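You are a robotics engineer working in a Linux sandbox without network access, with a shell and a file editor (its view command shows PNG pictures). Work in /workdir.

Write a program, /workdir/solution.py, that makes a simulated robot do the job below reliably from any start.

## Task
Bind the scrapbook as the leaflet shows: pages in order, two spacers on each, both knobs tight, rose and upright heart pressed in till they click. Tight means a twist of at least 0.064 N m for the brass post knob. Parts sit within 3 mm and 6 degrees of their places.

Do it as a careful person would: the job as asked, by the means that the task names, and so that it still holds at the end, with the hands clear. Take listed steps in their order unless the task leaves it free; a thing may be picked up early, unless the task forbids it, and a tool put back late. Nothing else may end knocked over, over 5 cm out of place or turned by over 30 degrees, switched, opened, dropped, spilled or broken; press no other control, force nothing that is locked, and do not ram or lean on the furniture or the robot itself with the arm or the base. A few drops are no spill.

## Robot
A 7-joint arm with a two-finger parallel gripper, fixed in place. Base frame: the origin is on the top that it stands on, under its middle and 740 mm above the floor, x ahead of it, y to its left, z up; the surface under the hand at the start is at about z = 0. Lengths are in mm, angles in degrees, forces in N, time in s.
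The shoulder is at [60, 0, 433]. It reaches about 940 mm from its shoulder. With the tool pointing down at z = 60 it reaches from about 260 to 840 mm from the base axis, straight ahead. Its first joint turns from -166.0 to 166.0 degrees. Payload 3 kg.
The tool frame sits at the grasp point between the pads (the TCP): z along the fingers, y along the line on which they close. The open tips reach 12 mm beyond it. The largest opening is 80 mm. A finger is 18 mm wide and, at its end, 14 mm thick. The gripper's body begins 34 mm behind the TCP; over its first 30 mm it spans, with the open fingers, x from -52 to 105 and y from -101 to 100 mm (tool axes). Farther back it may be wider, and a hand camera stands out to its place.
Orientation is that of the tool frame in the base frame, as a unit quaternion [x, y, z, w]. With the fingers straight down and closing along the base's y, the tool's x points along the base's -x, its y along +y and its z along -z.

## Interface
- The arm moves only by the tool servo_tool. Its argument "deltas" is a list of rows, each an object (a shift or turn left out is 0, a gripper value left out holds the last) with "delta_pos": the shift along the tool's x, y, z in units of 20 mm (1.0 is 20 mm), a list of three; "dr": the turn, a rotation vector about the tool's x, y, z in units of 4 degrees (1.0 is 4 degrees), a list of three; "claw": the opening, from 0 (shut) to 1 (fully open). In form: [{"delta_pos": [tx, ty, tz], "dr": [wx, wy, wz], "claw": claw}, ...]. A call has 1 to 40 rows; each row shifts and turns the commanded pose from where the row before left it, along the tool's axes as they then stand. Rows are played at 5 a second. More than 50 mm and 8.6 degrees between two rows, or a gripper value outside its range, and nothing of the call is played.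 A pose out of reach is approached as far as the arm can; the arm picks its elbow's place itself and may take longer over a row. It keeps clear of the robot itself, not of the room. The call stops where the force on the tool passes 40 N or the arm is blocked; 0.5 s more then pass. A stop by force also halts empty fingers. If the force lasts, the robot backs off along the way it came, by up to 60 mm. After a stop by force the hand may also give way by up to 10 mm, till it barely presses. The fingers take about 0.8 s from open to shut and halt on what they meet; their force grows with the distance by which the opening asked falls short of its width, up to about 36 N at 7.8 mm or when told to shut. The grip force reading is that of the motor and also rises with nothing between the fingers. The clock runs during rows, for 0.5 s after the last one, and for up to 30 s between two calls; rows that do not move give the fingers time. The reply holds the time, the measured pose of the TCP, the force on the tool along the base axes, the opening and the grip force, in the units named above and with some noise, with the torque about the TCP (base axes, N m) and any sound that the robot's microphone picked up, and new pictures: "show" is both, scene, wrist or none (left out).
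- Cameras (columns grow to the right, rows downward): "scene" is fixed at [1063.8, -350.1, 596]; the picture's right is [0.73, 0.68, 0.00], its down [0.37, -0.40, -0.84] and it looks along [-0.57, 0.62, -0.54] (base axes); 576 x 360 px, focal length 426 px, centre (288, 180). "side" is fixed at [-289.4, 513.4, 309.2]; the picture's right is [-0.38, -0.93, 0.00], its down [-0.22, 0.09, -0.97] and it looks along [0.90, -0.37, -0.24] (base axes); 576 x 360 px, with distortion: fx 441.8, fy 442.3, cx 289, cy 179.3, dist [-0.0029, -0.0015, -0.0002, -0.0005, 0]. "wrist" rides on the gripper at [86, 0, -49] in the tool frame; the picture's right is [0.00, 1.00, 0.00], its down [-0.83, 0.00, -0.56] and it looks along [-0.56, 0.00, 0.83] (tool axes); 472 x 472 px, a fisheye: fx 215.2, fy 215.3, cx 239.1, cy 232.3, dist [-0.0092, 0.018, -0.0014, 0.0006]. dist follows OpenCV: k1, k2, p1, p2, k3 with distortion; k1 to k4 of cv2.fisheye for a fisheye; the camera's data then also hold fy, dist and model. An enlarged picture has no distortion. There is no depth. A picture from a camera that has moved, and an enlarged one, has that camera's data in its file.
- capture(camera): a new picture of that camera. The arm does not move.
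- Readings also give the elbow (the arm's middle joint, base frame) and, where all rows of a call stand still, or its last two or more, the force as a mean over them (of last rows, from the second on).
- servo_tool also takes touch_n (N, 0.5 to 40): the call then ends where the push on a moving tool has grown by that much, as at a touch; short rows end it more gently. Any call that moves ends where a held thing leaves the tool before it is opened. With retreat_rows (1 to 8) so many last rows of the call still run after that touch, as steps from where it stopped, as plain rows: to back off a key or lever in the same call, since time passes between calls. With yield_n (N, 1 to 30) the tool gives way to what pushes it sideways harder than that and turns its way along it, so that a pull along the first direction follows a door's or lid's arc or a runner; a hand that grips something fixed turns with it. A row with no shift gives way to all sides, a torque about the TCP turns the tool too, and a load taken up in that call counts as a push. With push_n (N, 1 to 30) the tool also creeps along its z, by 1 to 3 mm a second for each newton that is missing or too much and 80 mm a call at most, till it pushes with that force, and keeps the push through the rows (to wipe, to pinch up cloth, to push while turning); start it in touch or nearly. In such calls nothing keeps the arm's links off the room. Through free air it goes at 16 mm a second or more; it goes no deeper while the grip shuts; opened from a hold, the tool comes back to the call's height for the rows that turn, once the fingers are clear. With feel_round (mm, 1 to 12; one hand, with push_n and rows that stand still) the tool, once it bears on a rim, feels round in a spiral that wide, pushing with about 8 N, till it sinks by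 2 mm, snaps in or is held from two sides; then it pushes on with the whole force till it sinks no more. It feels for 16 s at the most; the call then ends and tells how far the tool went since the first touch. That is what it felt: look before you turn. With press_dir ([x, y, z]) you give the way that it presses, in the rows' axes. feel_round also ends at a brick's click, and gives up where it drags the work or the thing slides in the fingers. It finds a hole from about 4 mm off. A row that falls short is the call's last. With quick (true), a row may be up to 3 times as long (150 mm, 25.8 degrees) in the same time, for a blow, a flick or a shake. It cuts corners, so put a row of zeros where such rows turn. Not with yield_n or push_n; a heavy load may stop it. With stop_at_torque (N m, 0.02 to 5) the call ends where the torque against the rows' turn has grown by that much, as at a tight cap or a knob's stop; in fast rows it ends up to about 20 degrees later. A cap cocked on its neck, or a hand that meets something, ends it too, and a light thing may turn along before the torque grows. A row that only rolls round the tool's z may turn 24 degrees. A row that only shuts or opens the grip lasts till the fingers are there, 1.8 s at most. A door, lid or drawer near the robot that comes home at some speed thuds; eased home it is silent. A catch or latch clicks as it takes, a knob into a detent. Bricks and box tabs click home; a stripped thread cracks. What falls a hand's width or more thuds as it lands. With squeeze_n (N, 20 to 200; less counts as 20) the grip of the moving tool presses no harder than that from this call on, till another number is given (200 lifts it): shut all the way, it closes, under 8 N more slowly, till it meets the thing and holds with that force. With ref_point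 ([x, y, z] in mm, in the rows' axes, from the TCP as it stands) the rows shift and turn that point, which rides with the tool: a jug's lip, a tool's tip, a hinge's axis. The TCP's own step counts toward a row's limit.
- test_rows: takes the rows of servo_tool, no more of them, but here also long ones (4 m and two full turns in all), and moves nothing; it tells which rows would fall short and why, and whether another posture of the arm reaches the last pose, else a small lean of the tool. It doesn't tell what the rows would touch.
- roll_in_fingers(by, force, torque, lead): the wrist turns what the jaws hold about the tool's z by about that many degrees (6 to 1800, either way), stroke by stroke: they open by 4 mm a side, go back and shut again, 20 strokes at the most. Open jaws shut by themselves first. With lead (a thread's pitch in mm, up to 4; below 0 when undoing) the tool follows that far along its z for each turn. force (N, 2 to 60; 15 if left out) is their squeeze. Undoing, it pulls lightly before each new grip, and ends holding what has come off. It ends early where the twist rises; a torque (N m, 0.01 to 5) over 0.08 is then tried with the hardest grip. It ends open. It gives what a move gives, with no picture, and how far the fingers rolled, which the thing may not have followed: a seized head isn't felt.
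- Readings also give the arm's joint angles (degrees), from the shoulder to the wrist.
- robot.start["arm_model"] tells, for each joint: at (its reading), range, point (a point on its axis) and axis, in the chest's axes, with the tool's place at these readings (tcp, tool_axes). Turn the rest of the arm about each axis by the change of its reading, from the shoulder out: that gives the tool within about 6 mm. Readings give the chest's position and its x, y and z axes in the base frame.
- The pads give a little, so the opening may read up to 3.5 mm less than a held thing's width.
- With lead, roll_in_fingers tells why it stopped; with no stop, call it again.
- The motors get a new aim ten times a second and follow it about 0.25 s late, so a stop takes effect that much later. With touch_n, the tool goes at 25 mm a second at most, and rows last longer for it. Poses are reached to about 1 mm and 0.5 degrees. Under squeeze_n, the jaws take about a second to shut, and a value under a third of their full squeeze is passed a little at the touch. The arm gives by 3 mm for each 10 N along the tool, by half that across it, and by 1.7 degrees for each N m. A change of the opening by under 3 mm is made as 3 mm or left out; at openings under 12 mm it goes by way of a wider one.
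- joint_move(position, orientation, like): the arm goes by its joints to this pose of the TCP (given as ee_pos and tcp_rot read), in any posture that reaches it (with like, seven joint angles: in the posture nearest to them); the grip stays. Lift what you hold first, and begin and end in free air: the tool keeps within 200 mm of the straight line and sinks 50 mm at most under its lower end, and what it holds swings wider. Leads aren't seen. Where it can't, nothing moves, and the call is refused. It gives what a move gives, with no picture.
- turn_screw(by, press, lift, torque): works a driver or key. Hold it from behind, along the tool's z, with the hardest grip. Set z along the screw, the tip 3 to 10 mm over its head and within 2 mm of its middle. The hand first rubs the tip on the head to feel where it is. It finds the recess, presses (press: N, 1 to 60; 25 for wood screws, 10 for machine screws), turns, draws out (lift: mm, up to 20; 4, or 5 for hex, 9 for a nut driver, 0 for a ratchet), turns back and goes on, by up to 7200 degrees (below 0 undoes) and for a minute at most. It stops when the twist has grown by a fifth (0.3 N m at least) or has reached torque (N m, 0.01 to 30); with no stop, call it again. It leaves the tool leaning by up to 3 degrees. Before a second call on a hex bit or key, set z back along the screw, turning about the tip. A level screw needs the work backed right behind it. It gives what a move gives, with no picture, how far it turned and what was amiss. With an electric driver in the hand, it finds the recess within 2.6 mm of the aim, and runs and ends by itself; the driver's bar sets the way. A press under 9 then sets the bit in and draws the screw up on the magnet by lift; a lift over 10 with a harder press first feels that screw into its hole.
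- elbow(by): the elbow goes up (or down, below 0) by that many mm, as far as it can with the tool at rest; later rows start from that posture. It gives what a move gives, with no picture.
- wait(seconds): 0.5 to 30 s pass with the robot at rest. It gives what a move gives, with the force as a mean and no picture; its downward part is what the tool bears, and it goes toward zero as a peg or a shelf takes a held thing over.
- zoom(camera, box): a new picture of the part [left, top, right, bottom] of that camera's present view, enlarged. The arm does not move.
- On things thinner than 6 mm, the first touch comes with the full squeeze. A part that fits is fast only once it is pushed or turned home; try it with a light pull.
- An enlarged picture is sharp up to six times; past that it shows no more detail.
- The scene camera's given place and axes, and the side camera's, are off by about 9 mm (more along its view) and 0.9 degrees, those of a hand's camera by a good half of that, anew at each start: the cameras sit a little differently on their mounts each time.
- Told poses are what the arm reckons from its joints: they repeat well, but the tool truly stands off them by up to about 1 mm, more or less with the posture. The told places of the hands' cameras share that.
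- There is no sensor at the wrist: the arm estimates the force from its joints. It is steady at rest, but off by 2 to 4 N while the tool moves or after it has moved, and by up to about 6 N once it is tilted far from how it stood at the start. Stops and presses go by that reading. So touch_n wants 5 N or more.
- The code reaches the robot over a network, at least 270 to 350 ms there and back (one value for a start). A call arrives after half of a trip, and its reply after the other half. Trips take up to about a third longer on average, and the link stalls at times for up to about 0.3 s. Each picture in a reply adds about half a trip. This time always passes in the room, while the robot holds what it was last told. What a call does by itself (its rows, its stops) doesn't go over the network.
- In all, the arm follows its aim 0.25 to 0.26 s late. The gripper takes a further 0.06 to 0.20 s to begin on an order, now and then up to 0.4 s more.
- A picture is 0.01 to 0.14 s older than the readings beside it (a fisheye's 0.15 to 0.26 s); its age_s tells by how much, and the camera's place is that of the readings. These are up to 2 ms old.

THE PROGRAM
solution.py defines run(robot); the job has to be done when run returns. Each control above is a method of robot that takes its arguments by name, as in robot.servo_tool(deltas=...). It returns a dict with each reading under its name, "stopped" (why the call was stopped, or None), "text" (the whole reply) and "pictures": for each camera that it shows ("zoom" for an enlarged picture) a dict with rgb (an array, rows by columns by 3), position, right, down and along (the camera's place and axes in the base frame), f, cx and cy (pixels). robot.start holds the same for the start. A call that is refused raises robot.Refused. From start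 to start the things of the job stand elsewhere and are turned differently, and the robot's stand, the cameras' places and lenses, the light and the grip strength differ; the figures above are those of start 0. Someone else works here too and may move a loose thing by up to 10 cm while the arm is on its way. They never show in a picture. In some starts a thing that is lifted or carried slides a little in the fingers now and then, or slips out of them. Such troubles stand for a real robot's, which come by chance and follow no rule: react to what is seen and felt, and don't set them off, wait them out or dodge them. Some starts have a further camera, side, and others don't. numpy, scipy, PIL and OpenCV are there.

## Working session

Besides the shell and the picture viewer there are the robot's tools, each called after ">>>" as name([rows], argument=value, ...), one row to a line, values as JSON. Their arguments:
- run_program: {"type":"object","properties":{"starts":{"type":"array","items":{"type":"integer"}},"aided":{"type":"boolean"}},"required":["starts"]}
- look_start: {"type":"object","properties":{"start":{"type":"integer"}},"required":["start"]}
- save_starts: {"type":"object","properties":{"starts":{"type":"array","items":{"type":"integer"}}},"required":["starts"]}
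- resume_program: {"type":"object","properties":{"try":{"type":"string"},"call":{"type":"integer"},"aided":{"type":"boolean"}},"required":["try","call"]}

Start 0 reads:
time: 0.0
ee_pos: [269.3, 464.4, 248.7]
tcp_rot: [0.0, 1.0, 0.0, 0.0]
wrist_force: [0.0, 0.0, 0.0]
torque: [0.0, 0.0, 0.0]
width: 79.9
grasp_force: 0.1
joint angles: [64.5, 10.5, 1.2, 135.6, -0.4, 33.8, 66.0]
elbow: [117.8, 126.1, 729.1]
chest position: [0.2, -0.0, 433.0]
chest axes: [[1.0, 0.0, 0.0], [0.0, 1.0, 0.0], [0.0, 0.0, 1.0]]
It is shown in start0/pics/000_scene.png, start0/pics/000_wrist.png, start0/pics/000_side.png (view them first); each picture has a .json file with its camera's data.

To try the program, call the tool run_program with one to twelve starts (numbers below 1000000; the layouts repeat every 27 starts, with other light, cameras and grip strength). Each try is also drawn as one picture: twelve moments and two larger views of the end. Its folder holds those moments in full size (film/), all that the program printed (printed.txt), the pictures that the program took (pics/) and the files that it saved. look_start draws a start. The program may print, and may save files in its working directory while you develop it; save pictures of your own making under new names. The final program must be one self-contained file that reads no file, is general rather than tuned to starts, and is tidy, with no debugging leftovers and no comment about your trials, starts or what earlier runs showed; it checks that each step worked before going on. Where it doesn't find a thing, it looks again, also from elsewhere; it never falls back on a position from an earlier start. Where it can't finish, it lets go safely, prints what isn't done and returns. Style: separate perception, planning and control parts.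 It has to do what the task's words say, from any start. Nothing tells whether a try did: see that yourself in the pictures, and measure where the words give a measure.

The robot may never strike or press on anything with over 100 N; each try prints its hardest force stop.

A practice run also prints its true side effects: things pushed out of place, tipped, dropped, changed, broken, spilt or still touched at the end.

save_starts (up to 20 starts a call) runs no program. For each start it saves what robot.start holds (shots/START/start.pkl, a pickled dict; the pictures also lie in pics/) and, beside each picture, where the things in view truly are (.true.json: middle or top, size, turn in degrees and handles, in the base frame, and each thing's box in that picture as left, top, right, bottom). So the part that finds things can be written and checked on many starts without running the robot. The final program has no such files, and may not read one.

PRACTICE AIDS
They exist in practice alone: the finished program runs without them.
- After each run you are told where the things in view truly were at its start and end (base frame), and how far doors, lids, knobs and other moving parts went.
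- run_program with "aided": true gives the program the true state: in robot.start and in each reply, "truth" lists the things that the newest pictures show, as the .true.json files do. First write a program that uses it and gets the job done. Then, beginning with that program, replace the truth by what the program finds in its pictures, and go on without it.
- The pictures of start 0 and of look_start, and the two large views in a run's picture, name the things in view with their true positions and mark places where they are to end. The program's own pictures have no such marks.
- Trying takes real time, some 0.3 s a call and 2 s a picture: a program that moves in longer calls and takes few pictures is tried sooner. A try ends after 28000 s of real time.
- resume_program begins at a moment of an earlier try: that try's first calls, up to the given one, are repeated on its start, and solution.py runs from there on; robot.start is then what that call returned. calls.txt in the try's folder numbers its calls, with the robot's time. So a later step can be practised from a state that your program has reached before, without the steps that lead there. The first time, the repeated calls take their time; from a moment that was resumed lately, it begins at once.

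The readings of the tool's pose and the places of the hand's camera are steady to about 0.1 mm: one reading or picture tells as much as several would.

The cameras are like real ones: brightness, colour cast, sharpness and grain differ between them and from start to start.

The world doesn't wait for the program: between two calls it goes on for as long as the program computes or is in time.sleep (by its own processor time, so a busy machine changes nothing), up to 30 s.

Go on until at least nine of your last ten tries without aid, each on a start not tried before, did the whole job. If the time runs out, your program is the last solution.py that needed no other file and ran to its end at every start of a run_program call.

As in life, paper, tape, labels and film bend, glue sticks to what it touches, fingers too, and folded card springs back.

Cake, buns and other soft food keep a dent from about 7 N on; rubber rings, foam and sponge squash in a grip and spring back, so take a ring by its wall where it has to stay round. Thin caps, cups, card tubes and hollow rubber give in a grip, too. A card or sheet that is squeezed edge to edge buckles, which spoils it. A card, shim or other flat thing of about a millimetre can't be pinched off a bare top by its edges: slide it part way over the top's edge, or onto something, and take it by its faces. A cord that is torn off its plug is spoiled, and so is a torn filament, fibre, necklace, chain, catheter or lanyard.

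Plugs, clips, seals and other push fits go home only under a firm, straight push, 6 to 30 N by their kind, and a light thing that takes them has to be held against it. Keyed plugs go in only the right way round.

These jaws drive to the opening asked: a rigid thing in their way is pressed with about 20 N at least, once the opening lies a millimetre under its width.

```bash
cd /workdir; ls -laR . | head -50; cat start0/pics/*.json; nproc; free -g; python3 -c "import cv2, scipy, numpy; print(cv2.__version__, scipy.__version__, numpy.__version__)"; python3 --version
```

```text
.:
total 16
drwxr-xr-x  4 agent agent 4096 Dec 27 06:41 .
drwxr-xr-x 22 root  root  4096 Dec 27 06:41 ..
drwxr-xr-x  2 agent agent 4096 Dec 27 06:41 pics
drwxr-xr-x  3 agent agent 4096 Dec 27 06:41 start0

./pics:
total 8
drwxr-xr-x 2 agent agent 4096 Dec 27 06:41 .
drwxr-xr-x 4 agent agent 4096 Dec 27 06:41 ..

./start0:
total 12
drwxr-xr-x 3 agent agent 4096 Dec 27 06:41 .
drwxr-xr-x 4 agent agent 4096 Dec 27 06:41 ..
drwxr-xr-x 2 agent agent 4096 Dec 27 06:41 pics

./start0/pics:
total 1016
drwxr-xr-x 2 agent agent   4096 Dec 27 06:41 .
drwxr-xr-x 3 agent agent   4096 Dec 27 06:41 ..
-rw-r--r-- 1 agent agent    193 Jan  1  1970 000_scene.json
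-rw-r--r-- 1 agent agent 353406 Jan  1  1970 000_scene.png
-rw-r--r-- 1 agent agent    276 Jan  1  1970 000_side.json
-rw-r--r-- 1 agent agent 322164 Jan  1  1970 000_side.png
-rw-r--r-- 1 agent agent    268 Jan  1  1970 000_wrist.json
-rw-r--r-- 1 agent agent 338970 Jan  1  1970 000_wrist.png
{"position": [1063.8, -350.1, 596.0], "right": [0.7334, 0.6798, 0.0], "down": [0.3661, -0.395, -0.8425], "along": [-0.5727, 0.618, -0.5386], "f": 426.1, "cx": 288.0, "cy": 180.0, "age_s": 0.09}{"position": [-289.4, 513.4, 309.2], "right": [-0.3788, -0.9255, 0.0], "down": [-0.2224, 0.091, -0.9707], "along": [0.8984, -0.3677, -0.2403], "f": 441.8, "cx": 289.0, "cy": 179.3, "fy": 442.3, "dist": [-0.0029, -0.0015, -0.0002, -0.0005, 0], "model": "radial", "age_s": 0.07}{"position": [183.1, 464.7, 297.7], "right": [0.002, 1.0, 0.0007], "down": [0.8269, -0.0021, 0.5624], "along": [0.5624, -0.0006, -0.8269], "f": 215.2, "cx": 239.1, "cy": 232.3, "fy": 215.3, "dist": [-0.0092, 0.018, -0.0014, 0.0006], "model": "fisheye", "age_s": 0.159}2
               total        used        free      shared  buff/cache   available
Mem:               3           0           3           0           0           3
Swap:              0           0           0
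4.12.0 1.16.1 2.3.5
Python 3.13.15
```

View /workdir/start0/pics/000_scene.png

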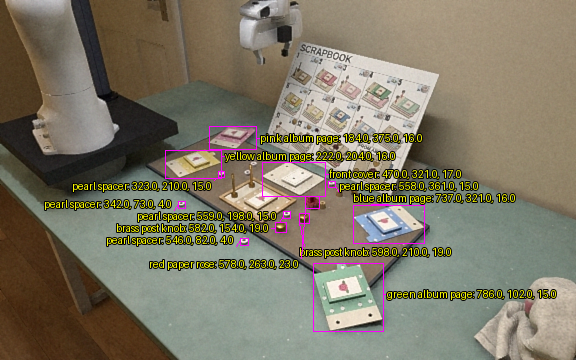

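View /workdir/start0/pics/000_wrist.png

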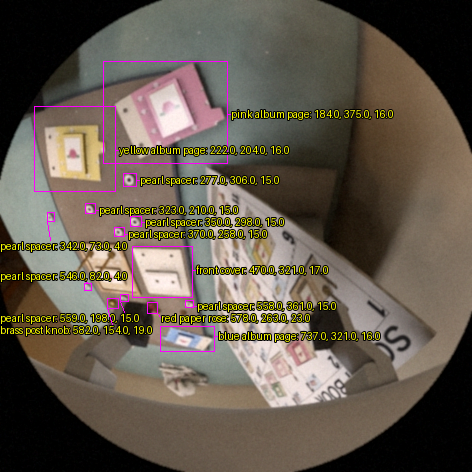

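View /workdir/start0/pics/000_side.png

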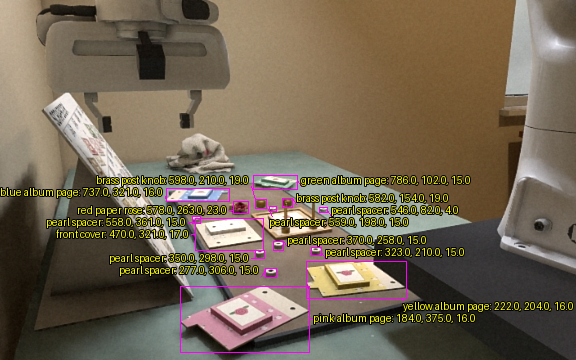

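>>> save_starts(starts=[0,1,2,3,4,5,6,7,8,9,10,11,12,13,14,15,16,17,18,19])

```text
shots/0: start.pkl, pics/000_scene.true.json, pics/000_wrist.true.json, pics/000_side.true.json
shots/1: start.pkl, pics/000_scene.true.json, pics/000_wrist.true.json, pics/000_side.true.json
shots/2: start.pkl, pics/000_scene.true.json, pics/000_wrist.true.json, pics/000_side.true.json
shots/3: start.pkl, pics/000_scene.true.json, pics/000_wrist.true.json, pics/000_side.true.json
shots/4: start.pkl, pics/000_scene.true.json, pics/000_wrist.true.json, pics/000_side.true.json
shots/5: start.pkl, pics/000_scene.true.json, pics/000_wrist.true.json, pics/000_side.true.json
shots/6: start.pkl, pics/000_scene.true.json, pics/000_wrist.true.json, pics/000_side.true.json
shots/7: start.pkl, pics/000_scene.true.json, pics/000_wrist.true.json, pics/000_side.true.json
shots/8: start.pkl, pics/000_scene.true.json, pics/000_wrist.true.json, pics/000_side.true.json
shots/9: start.pkl, pics/000_scene.true.json, pics/000_wrist.true.json, pics/000_side.true.json
shots/10: start.pkl, pics/000_scene.true.json, pics/000_wrist.true.json, pics/000_side.true.json
shots/11: start.pkl, pics/000_scene.true.json, pics/000_wrist.true.json, pics/000_side.true.json
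shots/12: start.pkl, pics/000_scene.true.json, pics/000_wrist.true.json, pics/000_side.true.json
shots/13: start.pkl, pics/000_scene.true.json, pics/000_wrist.true.json, pics/000_side.true.json
shots/14: start.pkl, pics/000_scene.true.json, pics/000_wrist.true.json, pics/000_side.true.json
shots/15: start.pkl, pics/000_scene.true.json, pics/000_wrist.true.json, pics/000_side.true.json
shots/16: start.pkl, pics/000_scene.true.json, pics/000_wrist.true.json, pics/000_side.true.json
shots/17: start.pkl, pics/000_scene.true.json, pics/000_wrist.true.json, pics/000_side.true.json
shots/18: start.pkl, pics/000_scene.true.json, pics/000_wrist.true.json, pics/000_side.true.json
shots/19: start.pkl, pics/000_scene.true.json, pics/000_wrist.true.json, pics/000_side.true.json
```

>>> look_start(start=1)

```text
time: 0.0
ee_pos: [444.2, 255.0, 332.2]
tcp_rot: [0.0, 1.0, 0.0, -0.001]
wrist_force: [0.0, 0.0, 0.0]
torque: [0.0, 0.0, 0.0]
width: 80.1
grasp_force: 0.1
joint angles: [30.5, -6.5, 3.1, 142.2, 0.5, 44.4, 33.2]
elbow: [96.8, 27.0, 756.0]
chest position: [0.2, -0.0, 433.2]
chest axes: [[1.0, -0.0004, 0.0], [0.0004, 1.0, 0.0], [0.0, 0.0, 1.0]]
pictures: runs/002_start1/pics/000_scene.png, runs/002_start1/pics/000_wrist.png, runs/002_start1/pics/000_side.png
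```

```bash
cd /workdir; cat shots/0/pics/000_scene.true.json; echo; ls -R shots/0 runs; python3 -c "
import pickle
s=pickle.load(open('shots/0/start.pkl','rb'))
for k,v in s.items():
    if k=='pictures':
        for c,p in v.items(): print(c,{a:(b if a!='rgb' else b.shape) for a,b in p.items()})
    else: print(k,v)
"
```

```text
{"time_s": 0.0, "things": [{"name": "pink album page", "centre": [184.0, 375.0, 16.0], "size": [132.0, 90.0, 10.0], "yaw": 109.0, "tilt": 0, "foot_top_z": [11.0, 22.0], "box": [209, 126, 256, 149]}, {"name": "pearl spacer", "centre": [546.0, 82.0, 4.0], "size": [16.0, 16.0, 8.0], "yaw": -26.0, "tilt": 180, "foot_top_z": [0.0, 8.0], "box": [240, 238, 248, 245]}, {"name": "pearl spacer", "centre": [342.0, 73.0, 4.0], "size": [16.0, 16.0, 8.0], "yaw": 50.0, "tilt": 0, "foot_top_z": [0.0, 8.0], "box": [178, 201, 185, 208]}, {"name": "green album page", "centre": [786.0, 102.0, 15.0], "size": [132.0, 90.0, 10.0], "yaw": 143.0, "tilt": 8, "foot_top_z": [0.0, 30.0], "box": [313, 263, 383, 331]}, {"name": "pearl spacer", "centre": [370.0, 258.0, 15.0], "size": [16.0, 16.0, 8.0], "yaw": -76.0, "tilt": 0, "foot_top_z": [11.0, 19.0]}, {"name": "pearl spacer", "centre": [323.0, 210.0, 15.0], "size": [16.0, 16.0, 8.0], "yaw": -155.0, "tilt": 0, "foot_top_z": [11.0, 19.0], "box": [218, 171, 224, 177]}, {"name": "yellow album page", "centre": [222.0, 204.0, 16.0], "size": [132.0, 90.0, 10.0], "yaw": 80.0, "tilt": 0, "foot_top_z": [11.0, 22.0], "box": [165, 150, 221, 178]}, {"name": "pearl spacer", "centre": [559.0, 198.0, 15.0], "size": [16.0, 16.0, 8.0], "yaw": 175.0, "tilt": 0, "foot_top_z": [11.0, 19.0], "box": [283, 211, 290, 218]}, {"name": "pearl spacer", "centre": [558.0, 361.0, 15.0], "size": [16.0, 16.0, 8.0], "yaw": -22.0, "tilt": 0, "foot_top_z":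 [11.0, 19.0], "box": [328, 181, 335, 187]}, {"name": "blue album page", "centre": [737.0, 321.0, 16.0], "size": [132.0, 90.0, 10.0], "yaw": -115.0, "tilt": 0, "foot_top_z": [11.0, 22.0], "box": [353, 205, 424, 243]}, {"name": "pearl spacer", "centre": [277.0, 306.0, 15.0], "size": [16.0, 16.0, 8.0], "yaw": -29.0, "tilt": 0, "foot_top_z": [11.0, 19.0]}, {"name": "pearl spacer", "centre": [350.0, 298.0, 15.0], "size": [16.0, 16.0, 8.0], "yaw": 125.0, "tilt": 0, "foot_top_z": [11.0, 19.0]}, {"name": "front cover", "centre": [470.0, 321.0, 17.0], "size": [126.0, 96.0, 12.0], "yaw": 0.0, "tilt": 0, "foot_top_z": [11.0, 23.0], "box": [262, 162, 325, 196]}, {"name": "brass post knob", "centre": [582.0, 154.0, 19.0], "size": [22.0, 22.0, 16.0], "yaw": 63.0, "tilt": 0, "foot_top_z": [11.0, 27.0], "box": [275, 222, 286, 232]}, {"name": "brass post knob", "centre": [598.0, 210.0, 19.0], "size": [22.0, 22.0, 16.0], "yaw": 0.0, "tilt": 0, "foot_top_z": [11.0, 27.0], "box": [299, 213, 309, 223]}, {"name": "red paper rose", "centre": [578.0, 263.0, 23.0], "size": [35.0, 36.0, 23.0], "yaw": -24.0, "tilt": 0, "foot_top_z": [11.0, 34.0], "box": [305, 196, 319, 208]}]}
runs:
002_start1

runs/002_start1:
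pics

runs/002_start1/pics:
000_scene.json
000_scene.png
000_side.json
000_side.png
000_wrist.json
000_wrist.png

shots/0:
pics
start.pkl

shots/0/pics:
000_scene.json
000_scene.png
000_scene.true.json
000_side.json
000_side.png
000_side.true.json
000_wrist.json
000_wrist.png
000_wrist.true.json
stopped None
text time: 0.0
ee_pos: [269.3, 464.4, 248.7]
tcp_rot: [0.0, 1.0, 0.0, 0.0]
wrist_force: [0.0, 0.0, 0.0]
torque: [0.0, 0.0, 0.0]
width: 79.9
grasp_force: 0.1
joint angles: [64.5, 10.5, 1.2, 135.6, -0.4, 33.8, 66.0]
elbow: [117.8, 126.1, 729.1]
chest position: [0.2, -0.0, 433.0]
chest axes: [[1.0, 0.0, 0.0], [0.0, 1.0, 0.0], [0.0, 0.0, 1.0]]
time 0.0
ee_pos [269.3, 464.4, 248.7]
tcp_rot [0.0, 1.0, 0.0, 0.0]
wrist_force [0.0, 0.0, 0.0]
torque [0.0, 0.0, 0.0]
width 79.9
grasp_force 0.1
joint angles [64.5, 10.5, 1.2, 135.6, -0.4, 33.8, 66.0]
elbow [117.8, 126.1, 729.1]
chest position [0.2, -0.0, 433.0]
chest axes [[1.0, 0.0, 0.0], [0.0, 1.0, 0.0], [0.0, 0.0, 1.0]]
scene {'position': array([1063.8, -350.1,  596. ]), 'right': array([0.7334, 0.6798, 0.    ]), 'down': array([ 0.3661, -0.395 , -0.8425]), 'along': array([-0.5727,  0.618 , -0.5386]), 'f': 426.1, 'cx': 288.0, 'cy': 180.0, 'age_s': 0.09, 'rgb': (360, 576, 3)}
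wrist {'position': array([183.1, 464.7, 297.7]), 'right': array([2.e-03, 1.e+00, 7.e-04]), 'down': array([ 0.8269, -0.0021,  0.5624]), 'along': array([ 5.624e-01, -6.000e-04, -8.269e-01]), 'f': 215.2, 'cx': 239.1, 'cy': 232.3, 'fy': 215.3, 'dist': array([-0.0092,  0.018 , -0.0014,  0.0006]), 'model': 'fisheye', 'age_s': 0.159, 'rgb': (472, 472, 3)}
side {'position': array([-289.4,  513.4,  309.2]), 'right': array([-0.3788, -0.9255,  0.    ]), 'down': array([-0.2224,  0.091 , -0.9707]), 'along': array([ 0.8984, -0.3677, -0.2403]), 'f': 441.8, 'cx': 289.0, 'cy': 179.3, 'fy': 442.3, 'dist': array([-0.0029, -0.0015, -0.0002, -0.0005,  0.    ]), 'model': 'radial', 'age_s': 0.07, 'rgb': (360, 576, 3)}
arm_model {'at': [64.55, 10.54, 1.16, 135.61, -0.37, 33.84, 66.0], 'range': [[-164.0, 164.0], [-99.0, 99.0], [-164.0, 164.0], [6.0, 174.0], [-164.0, 164.0], [-33.0, 179.0], [-209.0, 119.0]], 'point': [[60.0, 0.0, 0.0], [60.0, 0.0, 0.0], [84.8, 52.2, 310.7], [118.2, 126.1, 295.6], [233.5, 383.9, 22.7], [233.5, 383.9, 22.7], [269.3, 464.4, -84.3]], 'axis': [[0.0, 0.0, 1.0], [-0.9029, 0.4298, 0.0], [0.0786, 0.1652, 0.9831], [-0.9113, 0.4117, 0.0037], [0.2265, 0.5089, -0.8305], [-0.9135, 0.4068, 0.0001], [0.0, 0.0003, -1.0]], 'slides': [False, False, False, False, False, False, False], 'tcp': [269.3, 464.4, -184.3], 'tool_axes': [[-1.0, 0.0, 0.0], [0.0, 1.0, 0.0003], [0.0, 0.0003, -1.0]]}
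```

View /workdir/runs/002_start1/pics/000_scene.png

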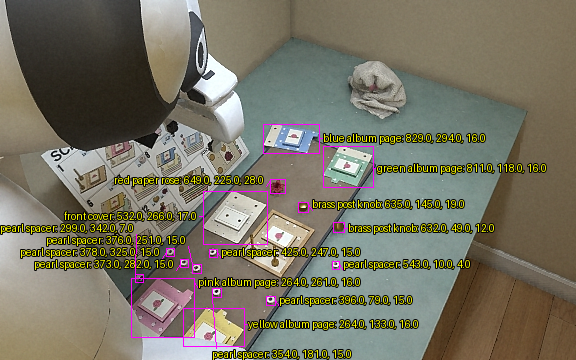

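```bash
cd /workdir; mkdir -p tmp; cat > tmp/mont.py <<'E'
import pickle, numpy as np, cv2, json
from PIL import Image
for cam,n,cols in (('scene',12,3),('wrist',12,4),('side',12,3)):
    ims=[]
    for i in range(n):
        s=pickle.load(open(f'shots/{i}/start.pkl','rb'))
        ims.append(s['pictures'][cam]['rgb'])
    rows=[np.hstack(ims[i:i+cols]) for i in range(0,n,cols)]
    Image.fromarray(np.vstack(rows)).save(f'tmp/m_{cam}.png')
for i in range(20):
    s=pickle.load(open(f'shots/{i}/start.pkl','rb'))
    print(i,s['ee_pos'],s['tcp_rot'],s['pictures']['scene']['position'],s['pictures']['scene']['f'],s['pictures']['side']['position'], s['pictures']['wrist']['f'])
    th={}
    for c in ('scene','wrist','side'):
        for t in json.load(open(f'shots/{i}/pics/000_{c}.true.json'))['things']:
            th[(t['name'],tuple(t['centre']))]=t
    for k in sorted(th):
        t=th[k]; print('    ',t['name'],t['centre'],t['size'],t['yaw'],t['tilt'],t['foot_top_z'],{a:b for a,b in t.items() if a not in ('name','centre','size','yaw','tilt','foot_top_z','box')})
E
python3 tmp/mont.py > tmp/truth.txt; head -130 tmp/truth.txt; grep -v '^  ' tmp/truth.txt
```

```text
0 [269.3, 464.4, 248.7] [0.0, 1.0, 0.0, 0.0] [1063.8 -350.1  596. ] 426.1 [-289.4  513.4  309.2] 215.2
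     blue album page [737.0, 321.0, 16.0] [132.0, 90.0, 10.0] -115.0 0 [11.0, 22.0] {}
     brass post knob [582.0, 154.0, 19.0] [22.0, 22.0, 16.0] 63.0 0 [11.0, 27.0] {}
     brass post knob [598.0, 210.0, 19.0] [22.0, 22.0, 16.0] 0.0 0 [11.0, 27.0] {}
     front cover [470.0, 321.0, 17.0] [126.0, 96.0, 12.0] 0.0 0 [11.0, 23.0] {}
     green album page [786.0, 102.0, 15.0] [132.0, 90.0, 10.0] 143.0 8 [0.0, 30.0] {}
     pearl spacer [277.0, 306.0, 15.0] [16.0, 16.0, 8.0] -29.0 0 [11.0, 19.0] {}
     pearl spacer [323.0, 210.0, 15.0] [16.0, 16.0, 8.0] -155.0 0 [11.0, 19.0] {}
     pearl spacer [342.0, 73.0, 4.0] [16.0, 16.0, 8.0] 50.0 0 [0.0, 8.0] {}
     pearl spacer [350.0, 298.0, 15.0] [16.0, 16.0, 8.0] 125.0 0 [11.0, 19.0] {}
     pearl spacer [370.0, 258.0, 15.0] [16.0, 16.0, 8.0] -76.0 0 [11.0, 19.0] {}
     pearl spacer [546.0, 82.0, 4.0] [16.0, 16.0, 8.0] -26.0 180 [0.0, 8.0] {}
     pearl spacer [558.0, 361.0, 15.0] [16.0, 16.0, 8.0] -22.0 0 [11.0, 19.0] {}
     pearl spacer [559.0, 198.0, 15.0] [16.0, 16.0, 8.0] 175.0 0 [11.0, 19.0] {}
     pink album page [184.0, 375.0, 16.0] [132.0, 90.0, 10.0] 109.0 0 [11.0, 22.0] {}
     red paper rose [578.0, 263.0, 23.0] [35.0, 36.0, 23.0] -24.0 0 [11.0, 34.0] {}
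     yellow album page [222.0, 204.0, 16.0] [132.0, 90.0, 10.0] 80.0 0 [11.0, 22.0] {}
1 [444.2, 255.0, 332.2] [0.0, 1.0, 0.0, -0.001] [  29.8 -199.   845.9] 468.1 [-295.2  385.5  346.6] 215.2
     blue album page [829.0, 294.0, 16.0] [132.0, 90.0, 10.0] -73.0 0 [11.0, 22.0] {}
     brass post knob [632.0, 49.0, 12.0] [22.0, 22.0, 16.0] 59.0 44 [-4.0, 27.0] {}
     brass post knob [635.0, 145.0, 19.0] [22.0, 22.0, 16.0] -86.0 0 [11.0, 27.0] {}
     front cover [532.0, 266.0, 17.0] [126.0, 96.0, 12.0] -177.0 0 [11.0, 23.0] {}
     green album page [811.0, 118.0, 16.0] [132.0, 90.0, 10.0] -174.0 0 [11.0, 22.0] {}
     pearl spacer [299.0, 342.0, 7.0] [16.0, 16.0, 8.0] 3.0 90 [-3.0, 18.0] {}
     pearl spacer [354.0, 181.0, 15.0] [16.0, 16.0, 8.0] -9.0 0 [11.0, 19.0] {}
     pearl spacer [373.0, 282.0, 15.0] [16.0, 16.0, 8.0] 177.0 0 [11.0, 19.0] {}
     pearl spacer [376.0, 251.0, 15.0] [16.0, 16.0, 8.0] -26.0 0 [11.0, 19.0] {}
     pearl spacer [378.0, 325.0, 15.0] [16.0, 16.0, 8.0] -153.0 0 [11.0, 19.0] {}
     pearl spacer [396.0, 79.0, 15.0] [16.0, 16.0, 8.0] -155.0 0 [11.0, 19.0] {}
     pearl spacer [425.0, 247.0, 15.0] [16.0, 16.0, 8.0] 57.0 0 [11.0, 19.0] {}
     pearl spacer [543.0, 10.0, 4.0] [16.0, 16.0, 8.0] -55.0 0 [0.0, 8.0] {}
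     pink album page [264.0, 261.0, 16.0] [132.0, 90.0, 10.0] 0.0 0 [11.0, 22.0] {}
     red paper rose [649.0, 225.0, 28.0] [35.0, 36.0, 23.0] 0.0 0 [17.0, 40.0] {}
     yellow album page [264.0, 133.0, 16.0] [132.0, 90.0, 10.0] 0.0 0 [11.0, 22.0] {}
2 [269.3, 397.0, 327.4] [0.0, 1.0, 0.0, 0.0] [751.6 994.4 650. ] 472.8 [1278.1  643.4  474. ] 215.2
     blue album page [389.0, -193.0, 16.0] [132.0, 90.0, 10.0] 75.0 8 [0.0, 32.0] {}
     brass post knob [398.0, 118.0, 19.0] [22.0, 22.0, 16.0] -92.0 0 [11.0, 27.0] {}
     brass post knob [433.0, 65.0, 19.0] [22.0, 22.0, 16.0] -135.0 0 [11.0, 27.0] {}
     front cover [602.0, 77.0, 17.0] [126.0, 96.0, 12.0] -135.0 0 [11.0, 23.0] {}
     green album page [319.0, 21.0, 16.0] [132.0, 90.0, 10.0] -21.0 0 [11.0, 22.0] {}
     pearl spacer [407.0, 190.0, 8.0] [16.0, 16.0, 8.0] 167.0 59 [-3.0, 19.0] {}
     pearl spacer [451.0, 272.0, 4.0] [16.0, 16.0, 8.0] 46.0 0 [0.0, 8.0] {}
     pearl spacer [605.0, 223.0, 15.0] [16.0, 16.0, 8.0] -135.0 0 [11.0, 19.0] {}
     pearl spacer [638.0, 256.0, 15.0] [16.0, 16.0, 8.0] -135.0 0 [11.0, 19.0] {}
     pearl spacer [673.0, 220.0, 15.0] [16.0, 16.0, 8.0] -135.0 0 [11.0, 19.0] {}
     pearl spacer [696.0, 161.0, 15.0] [16.0, 16.0, 8.0] -85.0 0 [11.0, 19.0] {}
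     pearl spacer [733.0, 213.0, 15.0] [16.0, 16.0, 8.0] 160.0 0 [11.0, 19.0] {}
     pearl spacer [750.0, 151.0, 15.0] [16.0, 16.0, 8.0] -29.0 0 [11.0, 19.0] {}
     pink album page [845.0, 308.0, 16.0] [132.0, 90.0, 10.0] -124.0 0 [11.0, 22.0] {}
     red paper rose [479.0, 18.0, 28.0] [35.0, 36.0, 23.0] -135.0 0 [17.0, 40.0] {}
     yellow album page [685.0, 356.0, 16.0] [132.0, 90.0, 10.0] -135.0 0 [11.0, 22.0] {}
3 [459.2, 157.1, 318.7] [0.001, 1.0, 0.0, 0.0] [1152.5 -410.4  756.9] 494.5 [ -25.9 -604.6  434.3] 215.2
     blue album page [869.0, 221.0, 16.0] [132.0, 90.0, 10.0] -142.0 0 [11.0, 22.0] {}
     brass post knob [681.0, 31.0, 19.0] [22.0, 22.0, 16.0] 59.0 0 [11.0, 27.0] {}
     brass post knob [698.0, 110.0, 19.0] [22.0, 22.0, 16.0] 0.0 0 [11.0, 27.0] {}
     front cover [570.0, 221.0, 17.0] [126.0, 96.0, 12.0] 0.0 0 [11.0, 23.0] {}
     green album page [842.0, 0.0, 15.0] [132.0, 90.0, 10.0] -141.0 8 [-1.0, 31.0] {}
     pearl spacer [276.0, 289.0, 4.0] [16.0, 16.0, 8.0] -119.0 0 [0.0, 8.0] {}
     pearl spacer [391.0, 304.0, 7.0] [16.0, 16.0, 8.0] 6.0 90 [-3.0, 18.0] {}
     pearl spacer [427.0, 273.0, 15.0] [16.0, 16.0, 8.0] -143.0 0 [11.0, 19.0] {}
     pearl spacer [428.0, 165.0, 15.0] [16.0, 16.0, 8.0] 148.0 0 [11.0, 19.0] {}
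     pearl spacer [437.0, -26.0, 4.0] [16.0, 16.0, 8.0] -176.0 0 [0.0, 8.0] {}
     pearl spacer [463.0, 182.0, 15.0] [16.0, 16.0, 8.0] 111.0 0 [11.0, 19.0] {}
     pearl spacer [483.0, 286.0, 8.0] [16.0, 16.0, 8.0] 50.0 58 [-3.0, 19.0] {}
     pearl spacer [671.0, -81.0, 4.0] [16.0, 16.0, 8.0] -180.0 0 [0.0, 8.0] {}
     pink album page [314.0, 211.0, 16.0] [132.0, 90.0, 10.0] 0.0 0 [11.0, 22.0] {}
     red paper rose [677.0, 180.0, 22.0] [35.0, 36.0, 23.0] 96.0 25 [1.0, 42.0] {}
     yellow album page [296.0, 97.0, 16.0] [132.0, 90.0, 10.0] -172.0 0 [11.0, 22.0] {}
4 [448.4, -183.7, 280.4] [0.0, 1.0, 0.0, -0.001] [ -15.8 -377.8  627.3] 494.5 [1166.6 -492.   513.3] 215.2
     blue album page [831.0, 320.0, 16.0] [132.0, 90.0, 10.0] -83.0 0 [11.0, 22.0] {}
     brass post knob [698.0, 155.0, 19.0] [22.0, 22.0, 16.0] 0.0 0 [11.0, 27.0] {}
     brass post knob [698.0, 210.0, 19.0] [22.0, 22.0, 16.0] 0.0 0 [11.0, 27.0] {}
     front cover [570.0, 321.0, 17.0] [126.0, 96.0, 12.0] 0.0 0 [11.0, 23.0] {}
     green album page [868.0, 141.0, 16.0] [132.0, 90.0, 10.0] -2.0 0 [11.0, 22.0] {}
     pearl spacer [281.0, 408.0, 4.0] [16.0, 16.0, 8.0] 111.0 180 [0.0, 8.0] {}
     pearl spacer [329.0, 398.0, 4.0] [16.0, 16.0, 8.0] -44.0 180 [0.0, 8.0] {}
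     pearl spacer [413.0, 232.0, 15.0] [16.0, 16.0, 8.0] -67.0 0 [11.0, 19.0] {}
     pearl spacer [419.0, 73.0, 4.0] [16.0, 16.0, 8.0] 103.0 0 [0.0, 8.0] {}
     pearl spacer [447.0, 203.0, 15.0] [16.0, 16.0, 8.0] 22.0 0 [11.0, 19.0] {}
     pearl spacer [449.0, 340.0, 15.0] [16.0, 16.0, 8.0] 26.0 0 [11.0, 19.0] {}
     pearl spacer [545.0, 63.0, 4.0] [16.0, 16.0, 8.0] -49.0 0 [0.0, 8.0] {}
     pearl spacer [661.0, 224.0, 15.0] [16.0, 16.0, 8.0] 129.0 0 [11.0, 19.0] {}
     pink album page [314.0, 311.0, 16.0] [132.0, 90.0, 10.0] 0.0 0 [11.0, 22.0] {}
     red paper rose [699.0, 275.0, 28.0] [35.0, 36.0, 23.0] 0.0 0 [17.0, 40.0] {}
     yellow album page [314.0, 183.0, 16.0] [132.0, 90.0, 10.0] 0.0 0 [11.0, 22.0] {}
5 [120.3, -486.0, 344.2] [-0.002, 1.0, -0.001, -0.001] [1343.3    3.   546.9] 438.3 [1743.   726.3  854.2] 215.2
     blue album page [154.0, -437.0, 15.0] [132.0, 90.0, 10.0] -48.0 8 [-1.0, 32.0] {}
     brass post knob [367.0, -272.0, 19.0] [22.0, 22.0, 16.0] 76.0 0 [11.0, 27.0] {}
     brass post knob [374.0, -198.0, 19.0] [22.0, 22.0, 16.0] -149.0 0 [11.0, 27.0] {}
     front cover [480.0, -371.0, 17.0] [126.0, 96.0, 12.0] -180.0 0 [11.0, 23.0] {}
     green album page [215.0, -163.0, 16.0] [132.0, 90.0, 10.0] -43.0 0 [11.0, 22.0] {}
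     pearl spacer [407.0, -136.0, 4.0] [16.0, 16.0, 8.0] -32.0 180 [0.0, 8.0] {}
     pearl spacer [566.0, -111.0, 4.0] [16.0, 16.0, 8.0] -50.0 0 [0.0, 8.0] {}
     pearl spacer [594.0, -406.0, 15.0] [16.0, 16.0, 8.0] -70.0 0 [11.0, 19.0] {}
     pearl spacer [604.0, -277.0, 15.0] [16.0, 16.0, 8.0] -24.0 0 [11.0, 19.0] {}
     pearl spacer [617.0, -238.0, 15.0] [16.0, 16.0, 8.0] 175.0 0 [11.0, 19.0] {}
     pearl spacer [666.0, -416.0, 15.0] [16.0, 16.0, 8.0] 156.0 0 [11.0, 19.0] {}
     pearl spacer [697.0, -361.0, 15.0] [16.0, 16.0, 8.0] -19.0 0 [11.0, 19.0] {}
     pearl spacer [700.0, -300.0, 15.0] [16.0, 16.0, 8.0] 98.0 0 [11.0, 19.0] {}
     pink album page [803.0, -388.0, 16.0] [132.0, 90.0, 10.0] -162.0 0 [11.0, 22.0] {}
     red paper rose [351.0, -325.0, 28.0] [35.0, 36.0, 23.0] 180.0 0 [17.0, 40.0] {}
     yellow album page [794.0, -233.0, 16.0] [132.0, 90.0, 10.0] -75.0 0 [11.0, 22.0] {}
6 [352.9, 314.4, 259.8] [0.001, 1.0, 0.0, 0.0] [1056.6  490.3  745.4] 466.7 [ 150.1 -413.2  548.9] 215.2
     blue album page [445.0, 698.0, 16.0] [132.0, 90.0, 10.0] 18.0 0 [11.0, 22.0] {}
     brass post knob [403.0, 583.0, 19.0] [22.0, 22.0, 16.0] -9.0 0 [11.0, 27.0] {}
     brass post knob [446.0, 542.0, 19.0] [22.0, 22.0, 16.0] -22.0 0 [11.0, 27.0] {}
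     front cover [247.0, 559.0, 17.0] [126.0, 96.0, 12.0] 45.0 0 [11.0, 23.0] {}
     green album page [531.0, 494.0, 12.0] [132.0, 90.0, 10.0] 36.0 7 [0.0, 24.0] {}
     pearl spacer [76.0, 440.0, 15.0] [16.0, 16.0, 8.0] 174.0 0 [11.0, 19.0] {}
     pearl spacer [84.0, 306.0, 15.0] [16.0, 16.0, 8.0] 139.0 0 [11.0, 19.0] {}
     pearl spacer [132.0, 453.0, 15.0] [16.0, 16.0, 8.0] -44.0 0 [11.0, 19.0] {}
     pearl spacer [158.0, 373.0, 15.0] [16.0, 16.0, 8.0] 81.0 0 [11.0, 19.0] {}
     pearl spacer [173.0, 484.0, 15.0] [16.0, 16.0, 8.0] 45.0 0 [11.0, 19.0] {}
     pearl spacer [193.0, 415.0, 15.0] [16.0, 16.0, 8.0] 80.0 0 [11.0, 19.0] {}
     pearl spacer [264.0, 281.0, 15.0] [16.0, 16.0, 8.0] 99.0 0 [11.0, 19.0] {}
     pearl spacer [341.0, 312.0, 4.0] [16.0, 16.0, 8.0] 126.0 0 [0.0, 8.0] {}
     pink album page [-5.0, 339.0, 16.0] [132.0, 90.0, 10.0] 55.0 0 [11.0, 22.0] {}
     red paper rose [370.0, 618.0, 28.0] [35.0, 36.0, 23.0] 45.0 0 [17.0, 40.0] {}
     yellow album page [163.0, 281.0, 16.0] [132.0, 90.0, 10.0] 45.0 0 [11.0, 22.0] {}
7 [370.2, 313.5, 278.4] [0.001, 1.0, 0.0, 0.0] [ 507.2  -37.  1054.2] 491.3 [1123.5 -339.4  509.5] 215.2
     blue album page [777.0, 359.0, 16.0] [132.0, 90.0, 10.0] 24.0 0 [11.0, 22.0] {}
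     brass post knob [597.0, 140.0, 11.0] [22.0, 22.0, 16.0] -1.0 90 [-3.0, 24.0] {}
     brass post knob [598.0, 260.0, 19.0] [22.0, 22.0, 16.0] 0.0 0 [11.0, 27.0] {}
     front cover [470.0, 371.0, 17.0] [126.0, 96.0, 12.0] 0.0 0 [11.0, 23.0] {}
     green album page [792.0, 203.0, 16.0] [132.0, 90.0, 10.0] -35.0 0 [11.0, 22.0] {}
     pearl spacer [261.0, 149.0, 7.0] [16.0, 16.0, 8.0] 168.0 90 [-3.0, 18.0] {}
     pearl spacer [285.0, 332.0, 15.0] [16.0, 16.0, 8.0] -143.0 0 [11.0, 19.0] {}
     pearl spacer [329.0, 286.0, 15.0] [16.0, 16.0, 8.0] -18.0 0 [11.0, 19.0] {}
     pearl spacer [333.0, 416.0, 15.0] [16.0, 16.0, 8.0] -70.0 0 [11.0, 19.0] {}
     pearl spacer [358.0, 213.0, 15.0] [16.0, 16.0, 8.0] -121.0 0 [11.0, 19.0] {}
0 [269.3, 464.4, 248.7] [0.0, 1.0, 0.0, 0.0] [1063.8 -350.1  596. ] 426.1 [-289.4  513.4  309.2] 215.2
1 [444.2, 255.0, 332.2] [0.0, 1.0, 0.0, -0.001] [  29.8 -199.   845.9] 468.1 [-295.2  385.5  346.6] 215.2
2 [269.3, 397.0, 327.4] [0.0, 1.0, 0.0, 0.0] [751.6 994.4 650. ] 472.8 [1278.1  643.4  474. ] 215.2
3 [459.2, 157.1, 318.7] [0.001, 1.0, 0.0, 0.0] [1152.5 -410.4  756.9] 494.5 [ -25.9 -604.6  434.3] 215.2
4 [448.4, -183.7, 280.4] [0.0, 1.0, 0.0, -0.001] [ -15.8 -377.8  627.3] 494.5 [1166.6 -492.   513.3] 215.2
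5 [120.3, -486.0, 344.2] [-0.002, 1.0, -0.001, -0.001] [1343.3    3.   546.9] 438.3 [1743.   726.3  854.2] 215.2
6 [352.9, 314.4, 259.8] [0.001, 1.0, 0.0, 0.0] [1056.6  490.3  745.4] 466.7 [ 150.1 -413.2  548.9] 215.2
7 [370.2, 313.5, 278.4] [0.001, 1.0, 0.0, 0.0] [ 507.2  -37.  1054.2] 491.3 [1123.5 -339.4  509.5] 215.2
8 [508.0, 235.0, 306.7] [0.0, 1.0, 0.0, 0.0] [543.2 818.2 809.2] 494.5 [ 776.  1708.8  704.4] 215.2
9 [496.3, -76.2, 296.5] [-0.001, 1.0, 0.0, 0.0] [-191.3  272.7  688. ] 384.3 [1134.4 -467.5  379.6] 215.2
10 [263.0, 444.4, 279.5] [0.001, 1.0, 0.0, 0.0] [1223.9 -128.1  702.3] 403.2 [-309.4  276.6  369. ] 215.2
11 [465.7, 310.6, 290.1] [0.0, 1.0, 0.0, 0.0] [1091.5 -408.9  653.5] 479.8 [-429.6  355.5  406.2] 215.2
12 [387.5, 333.3, 331.6] [0.0, 1.0, 0.0, 0.0] [589.4 851.1 822.1] 429.7 [ 892.4 1341.4  525.9] 215.2
13 [154.2, 417.5, 337.4] [0.001, 1.0, 0.001, 0.0] [-399.   275.1  399. ] 444.7 [ 388.   -82.7 1039.5] 215.2
14 [511.3, 88.2, 310.9] [0.0, 1.0, 0.0, 0.0] [1157.1 -346.1  649.4] 488.4 [-327.3  315.7  440.5] 215.2
15 [338.1, 347.3, 278.2] [0.0, 1.0, -0.001, 0.0] [ 322.   454.1 1007.7] 494.5 [440.9 989.6 471.4] 215.2
16 [358.7, 327.2, 291.8] [0.0, 1.0, 0.0, 0.0] [753.2 941.6 681. ] 458.6 [ 779.8 1757.7  748.1] 215.2
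17 [549.7, 106.2, 261.9] [0.002, 1.0, 0.001, 0.0] [-341.5  288.3  499.9] 438.1 [1053.3  -44.   902.3] 215.2
18 [376.5, -394.8, 310.6] [0.0, 1.0, 0.0, 0.0] [ -189.6 -1116.2   631.7] 433.3 [449.5 327.5 410.1] 215.2
19 [505.3, 241.1, 293.6] [0.0, 1.0, 0.0, 0.0] [1160.8 -260.4  596.4] 475.7 [-226.8  527.3  469.8] 215.2
```

View /workdir/tmp/m_scene.png

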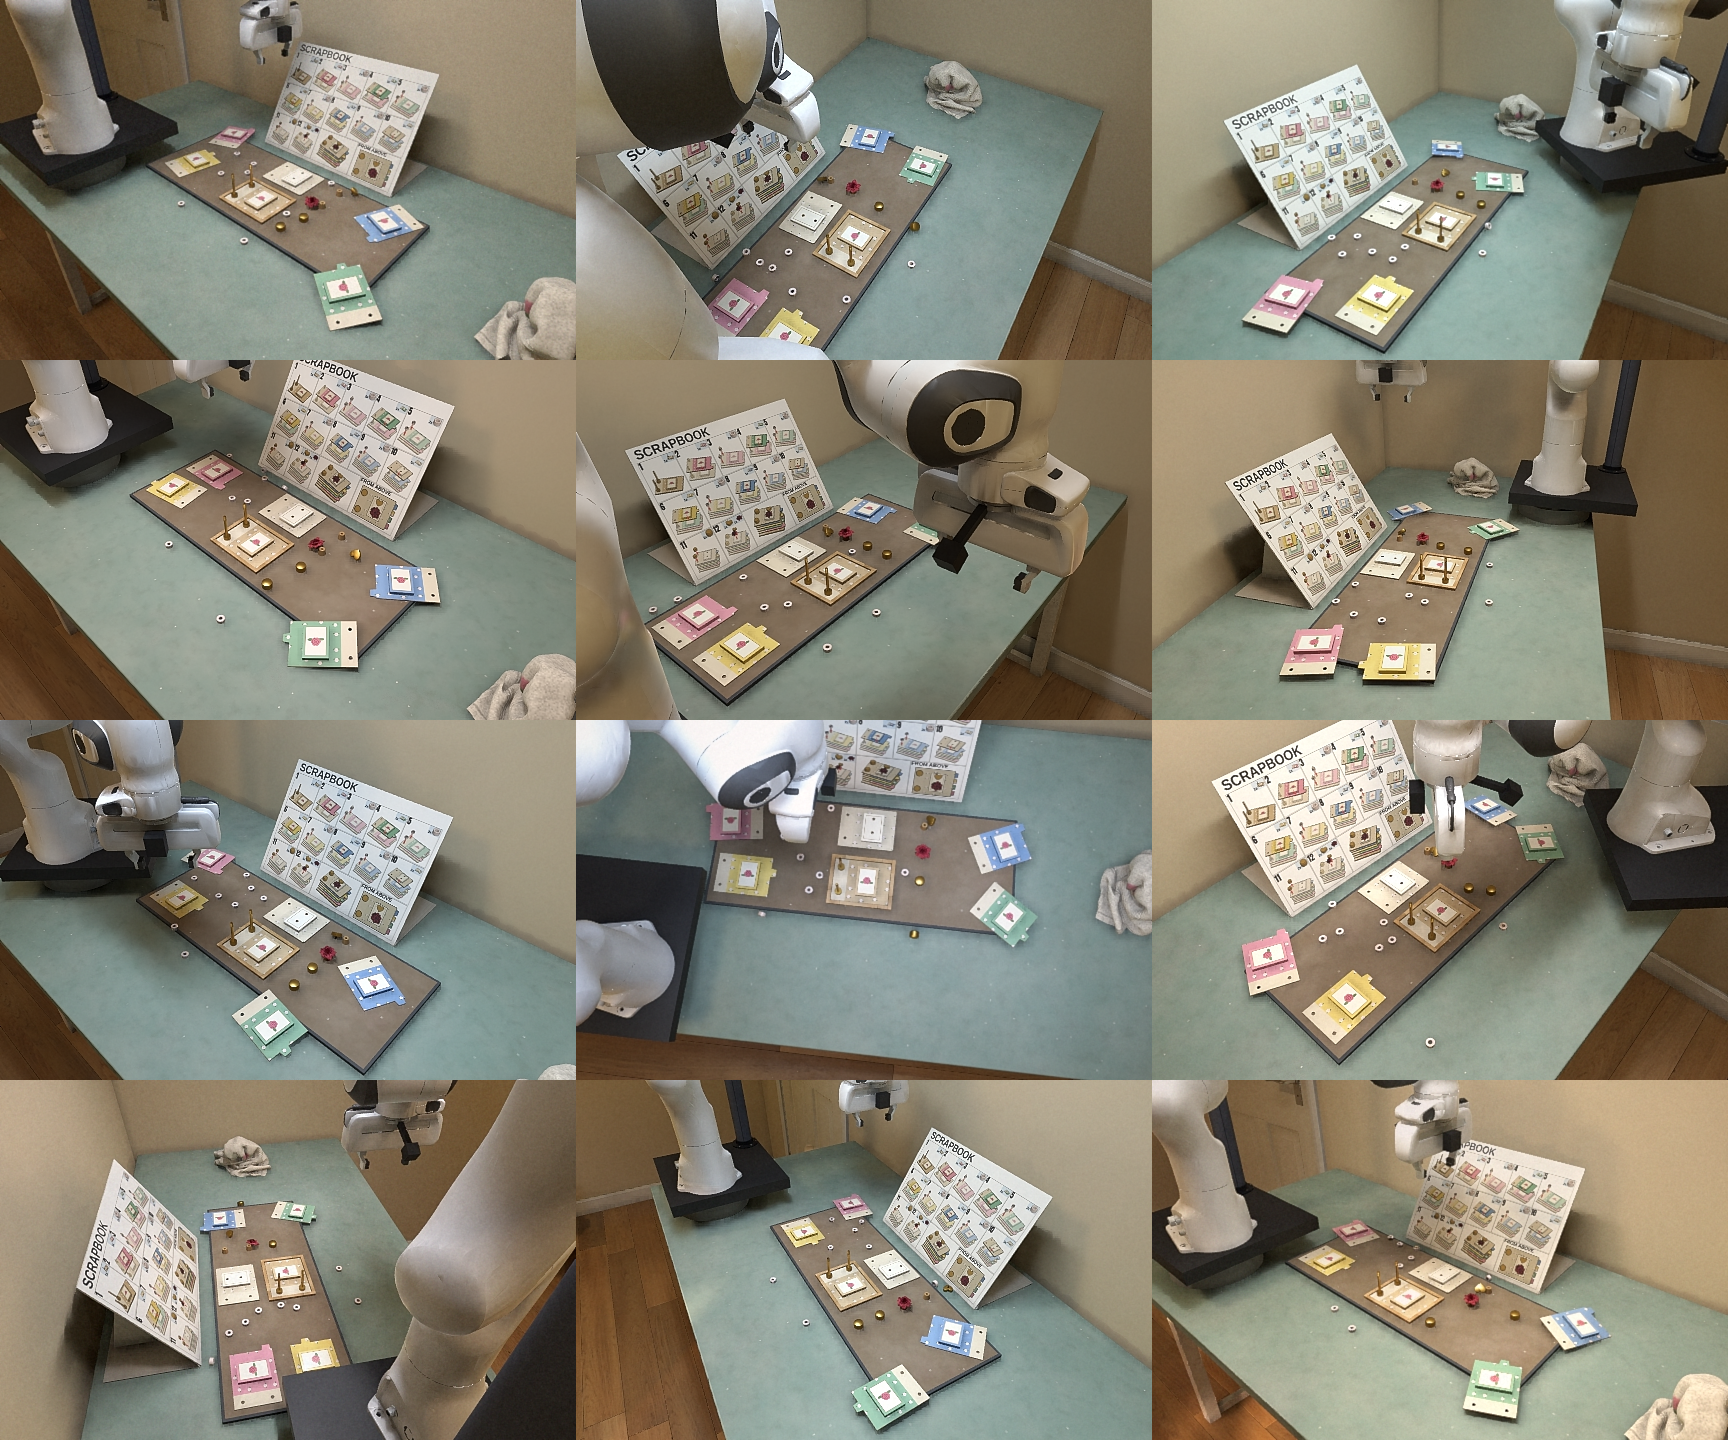

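```bash
cd /workdir; cat > solution.py <<'E'
import numpy as np
from PIL import Image
def run(robot):
    def z(cam, box, name):
        r = robot.zoom(camera=cam, box=box)
        p = r['pictures']['zoom']
        print(name, {k:(v if k!='rgb' else v.shape) for k,v in p.items()}, r['time'])
        Image.fromarray(p['rgb']).save(name+'.png')
    z('scene',[30,30,270,230],'leaf')
    for i,(x,y) in enumerate([(45,70),(120,55),(60,130),(130,110),(80,160),(150,140)]):
        z('scene',[x,y,x+96,y+60],'leaf%d'%i)
    z('scene',[200,180,320,255],'book')
    z('scene',[230,130,326,190],'heart')
    print(robot.start.get('truth'))
E
```

```text
(no output)
```

>>> run_program(starts=[4], aided=true)

```text
start 4: the program crashed; ended at 1 s after 1 calls; force stops 0; side effects: none; picture: runs/003_start4/film.png
truly, at the start (base frame, mm): pink album page middle [314.0, 311.0, 16.0], turned 0.0 degrees; pearl spacer middle [419.0, 73.0, 4.0], turned 103.0 degrees; pearl spacer middle [545.0, 63.0, 4.0], turned -49.0 degrees; green album page middle [868.0, 141.0, 16.0], turned -2.0 degrees; pearl spacer middle [413.0, 232.0, 15.0], turned -67.0 degrees; pearl spacer middle [661.0, 224.0, 15.0], turned 129.0 degrees; yellow album page middle [314.0, 183.0, 16.0], turned 0.0 degrees; pearl spacer middle [449.0, 340.0, 15.0], turned 26.0 degrees; pearl spacer middle [447.0, 203.0, 15.0], turned 22.0 degrees; blue album page middle [831.0, 320.0, 16.0], turned -83.0 degrees; pearl spacer middle [281.0, 408.0, 4.0], turned 111.0 degrees; pearl spacer middle [329.0, 398.0, 4.0], turned -44.0 degrees; front cover middle [570.0, 321.0, 17.0], turned 0.0 degrees; brass post knob middle [698.0, 155.0, 19.0], turned 0.0 degrees; brass post knob middle [698.0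, 210.0, 19.0], turned 0.0 degrees; red paper rose middle [699.0, 275.0, 28.0], turned 0.0 degrees
truly, at the end (base frame, mm): pink album page middle [314.0, 311.0, 16.0], turned 0.0 degrees; pearl spacer middle [419.0, 73.0, 4.0], turned 103.0 degrees; pearl spacer middle [545.0, 63.0, 4.0], turned -49.0 degrees; green album page middle [868.0, 141.0, 16.0], turned -2.0 degrees; pearl spacer middle [413.0, 232.0, 15.0], turned -67.0 degrees; pearl spacer middle [661.0, 224.0, 15.0], turned 129.0 degrees; yellow album page middle [314.0, 183.0, 16.0], turned 0.0 degrees; pearl spacer middle [449.0, 340.0, 15.0], turned 26.0 degrees; pearl spacer middle [447.0, 203.0, 15.0], turned 22.0 degrees; blue album page middle [831.0, 320.0, 16.0], turned -83.0 degrees; pearl spacer middle [281.0, 408.0, 4.0], turned 111.0 degrees; pearl spacer middle [329.0, 398.0, 4.0], turned -44.0 degrees; front cover middle [570.0, 321.0, 17.0], turned 0.0 degrees; brass post knob middle [698.0, 155.0, 19.0], turned 0.0 degrees; brass post knob middle [698.0, 210.0, 19.0], turned 0.0 degrees; red paper rose middle [699.0, 275.0, 28.0], turned 0.0 degrees
Traceback (most recent call last):
  File "solution.py", line 9, in run
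    z('scene',[30,30,270,230],'leaf')
    ~^^^^^^^^^^^^^^^^^^^^^^^^^^^^^^^^
  File "solution.py", line 7, in z
    print(name, {k:(v if k!='rgb' else v.shape) for k,v in p.items()}, r['time'])
                                                                       ~^^^^^^^^
KeyError: 'time'
```

```bash
cd /workdir; sed -i "s/, r\['time'\])/, r.keys(), r['text'])/" solution.py; ls runs/003_start4
```

```text
calls.txt
film
film.png
pics
printed.txt
solution.py
```

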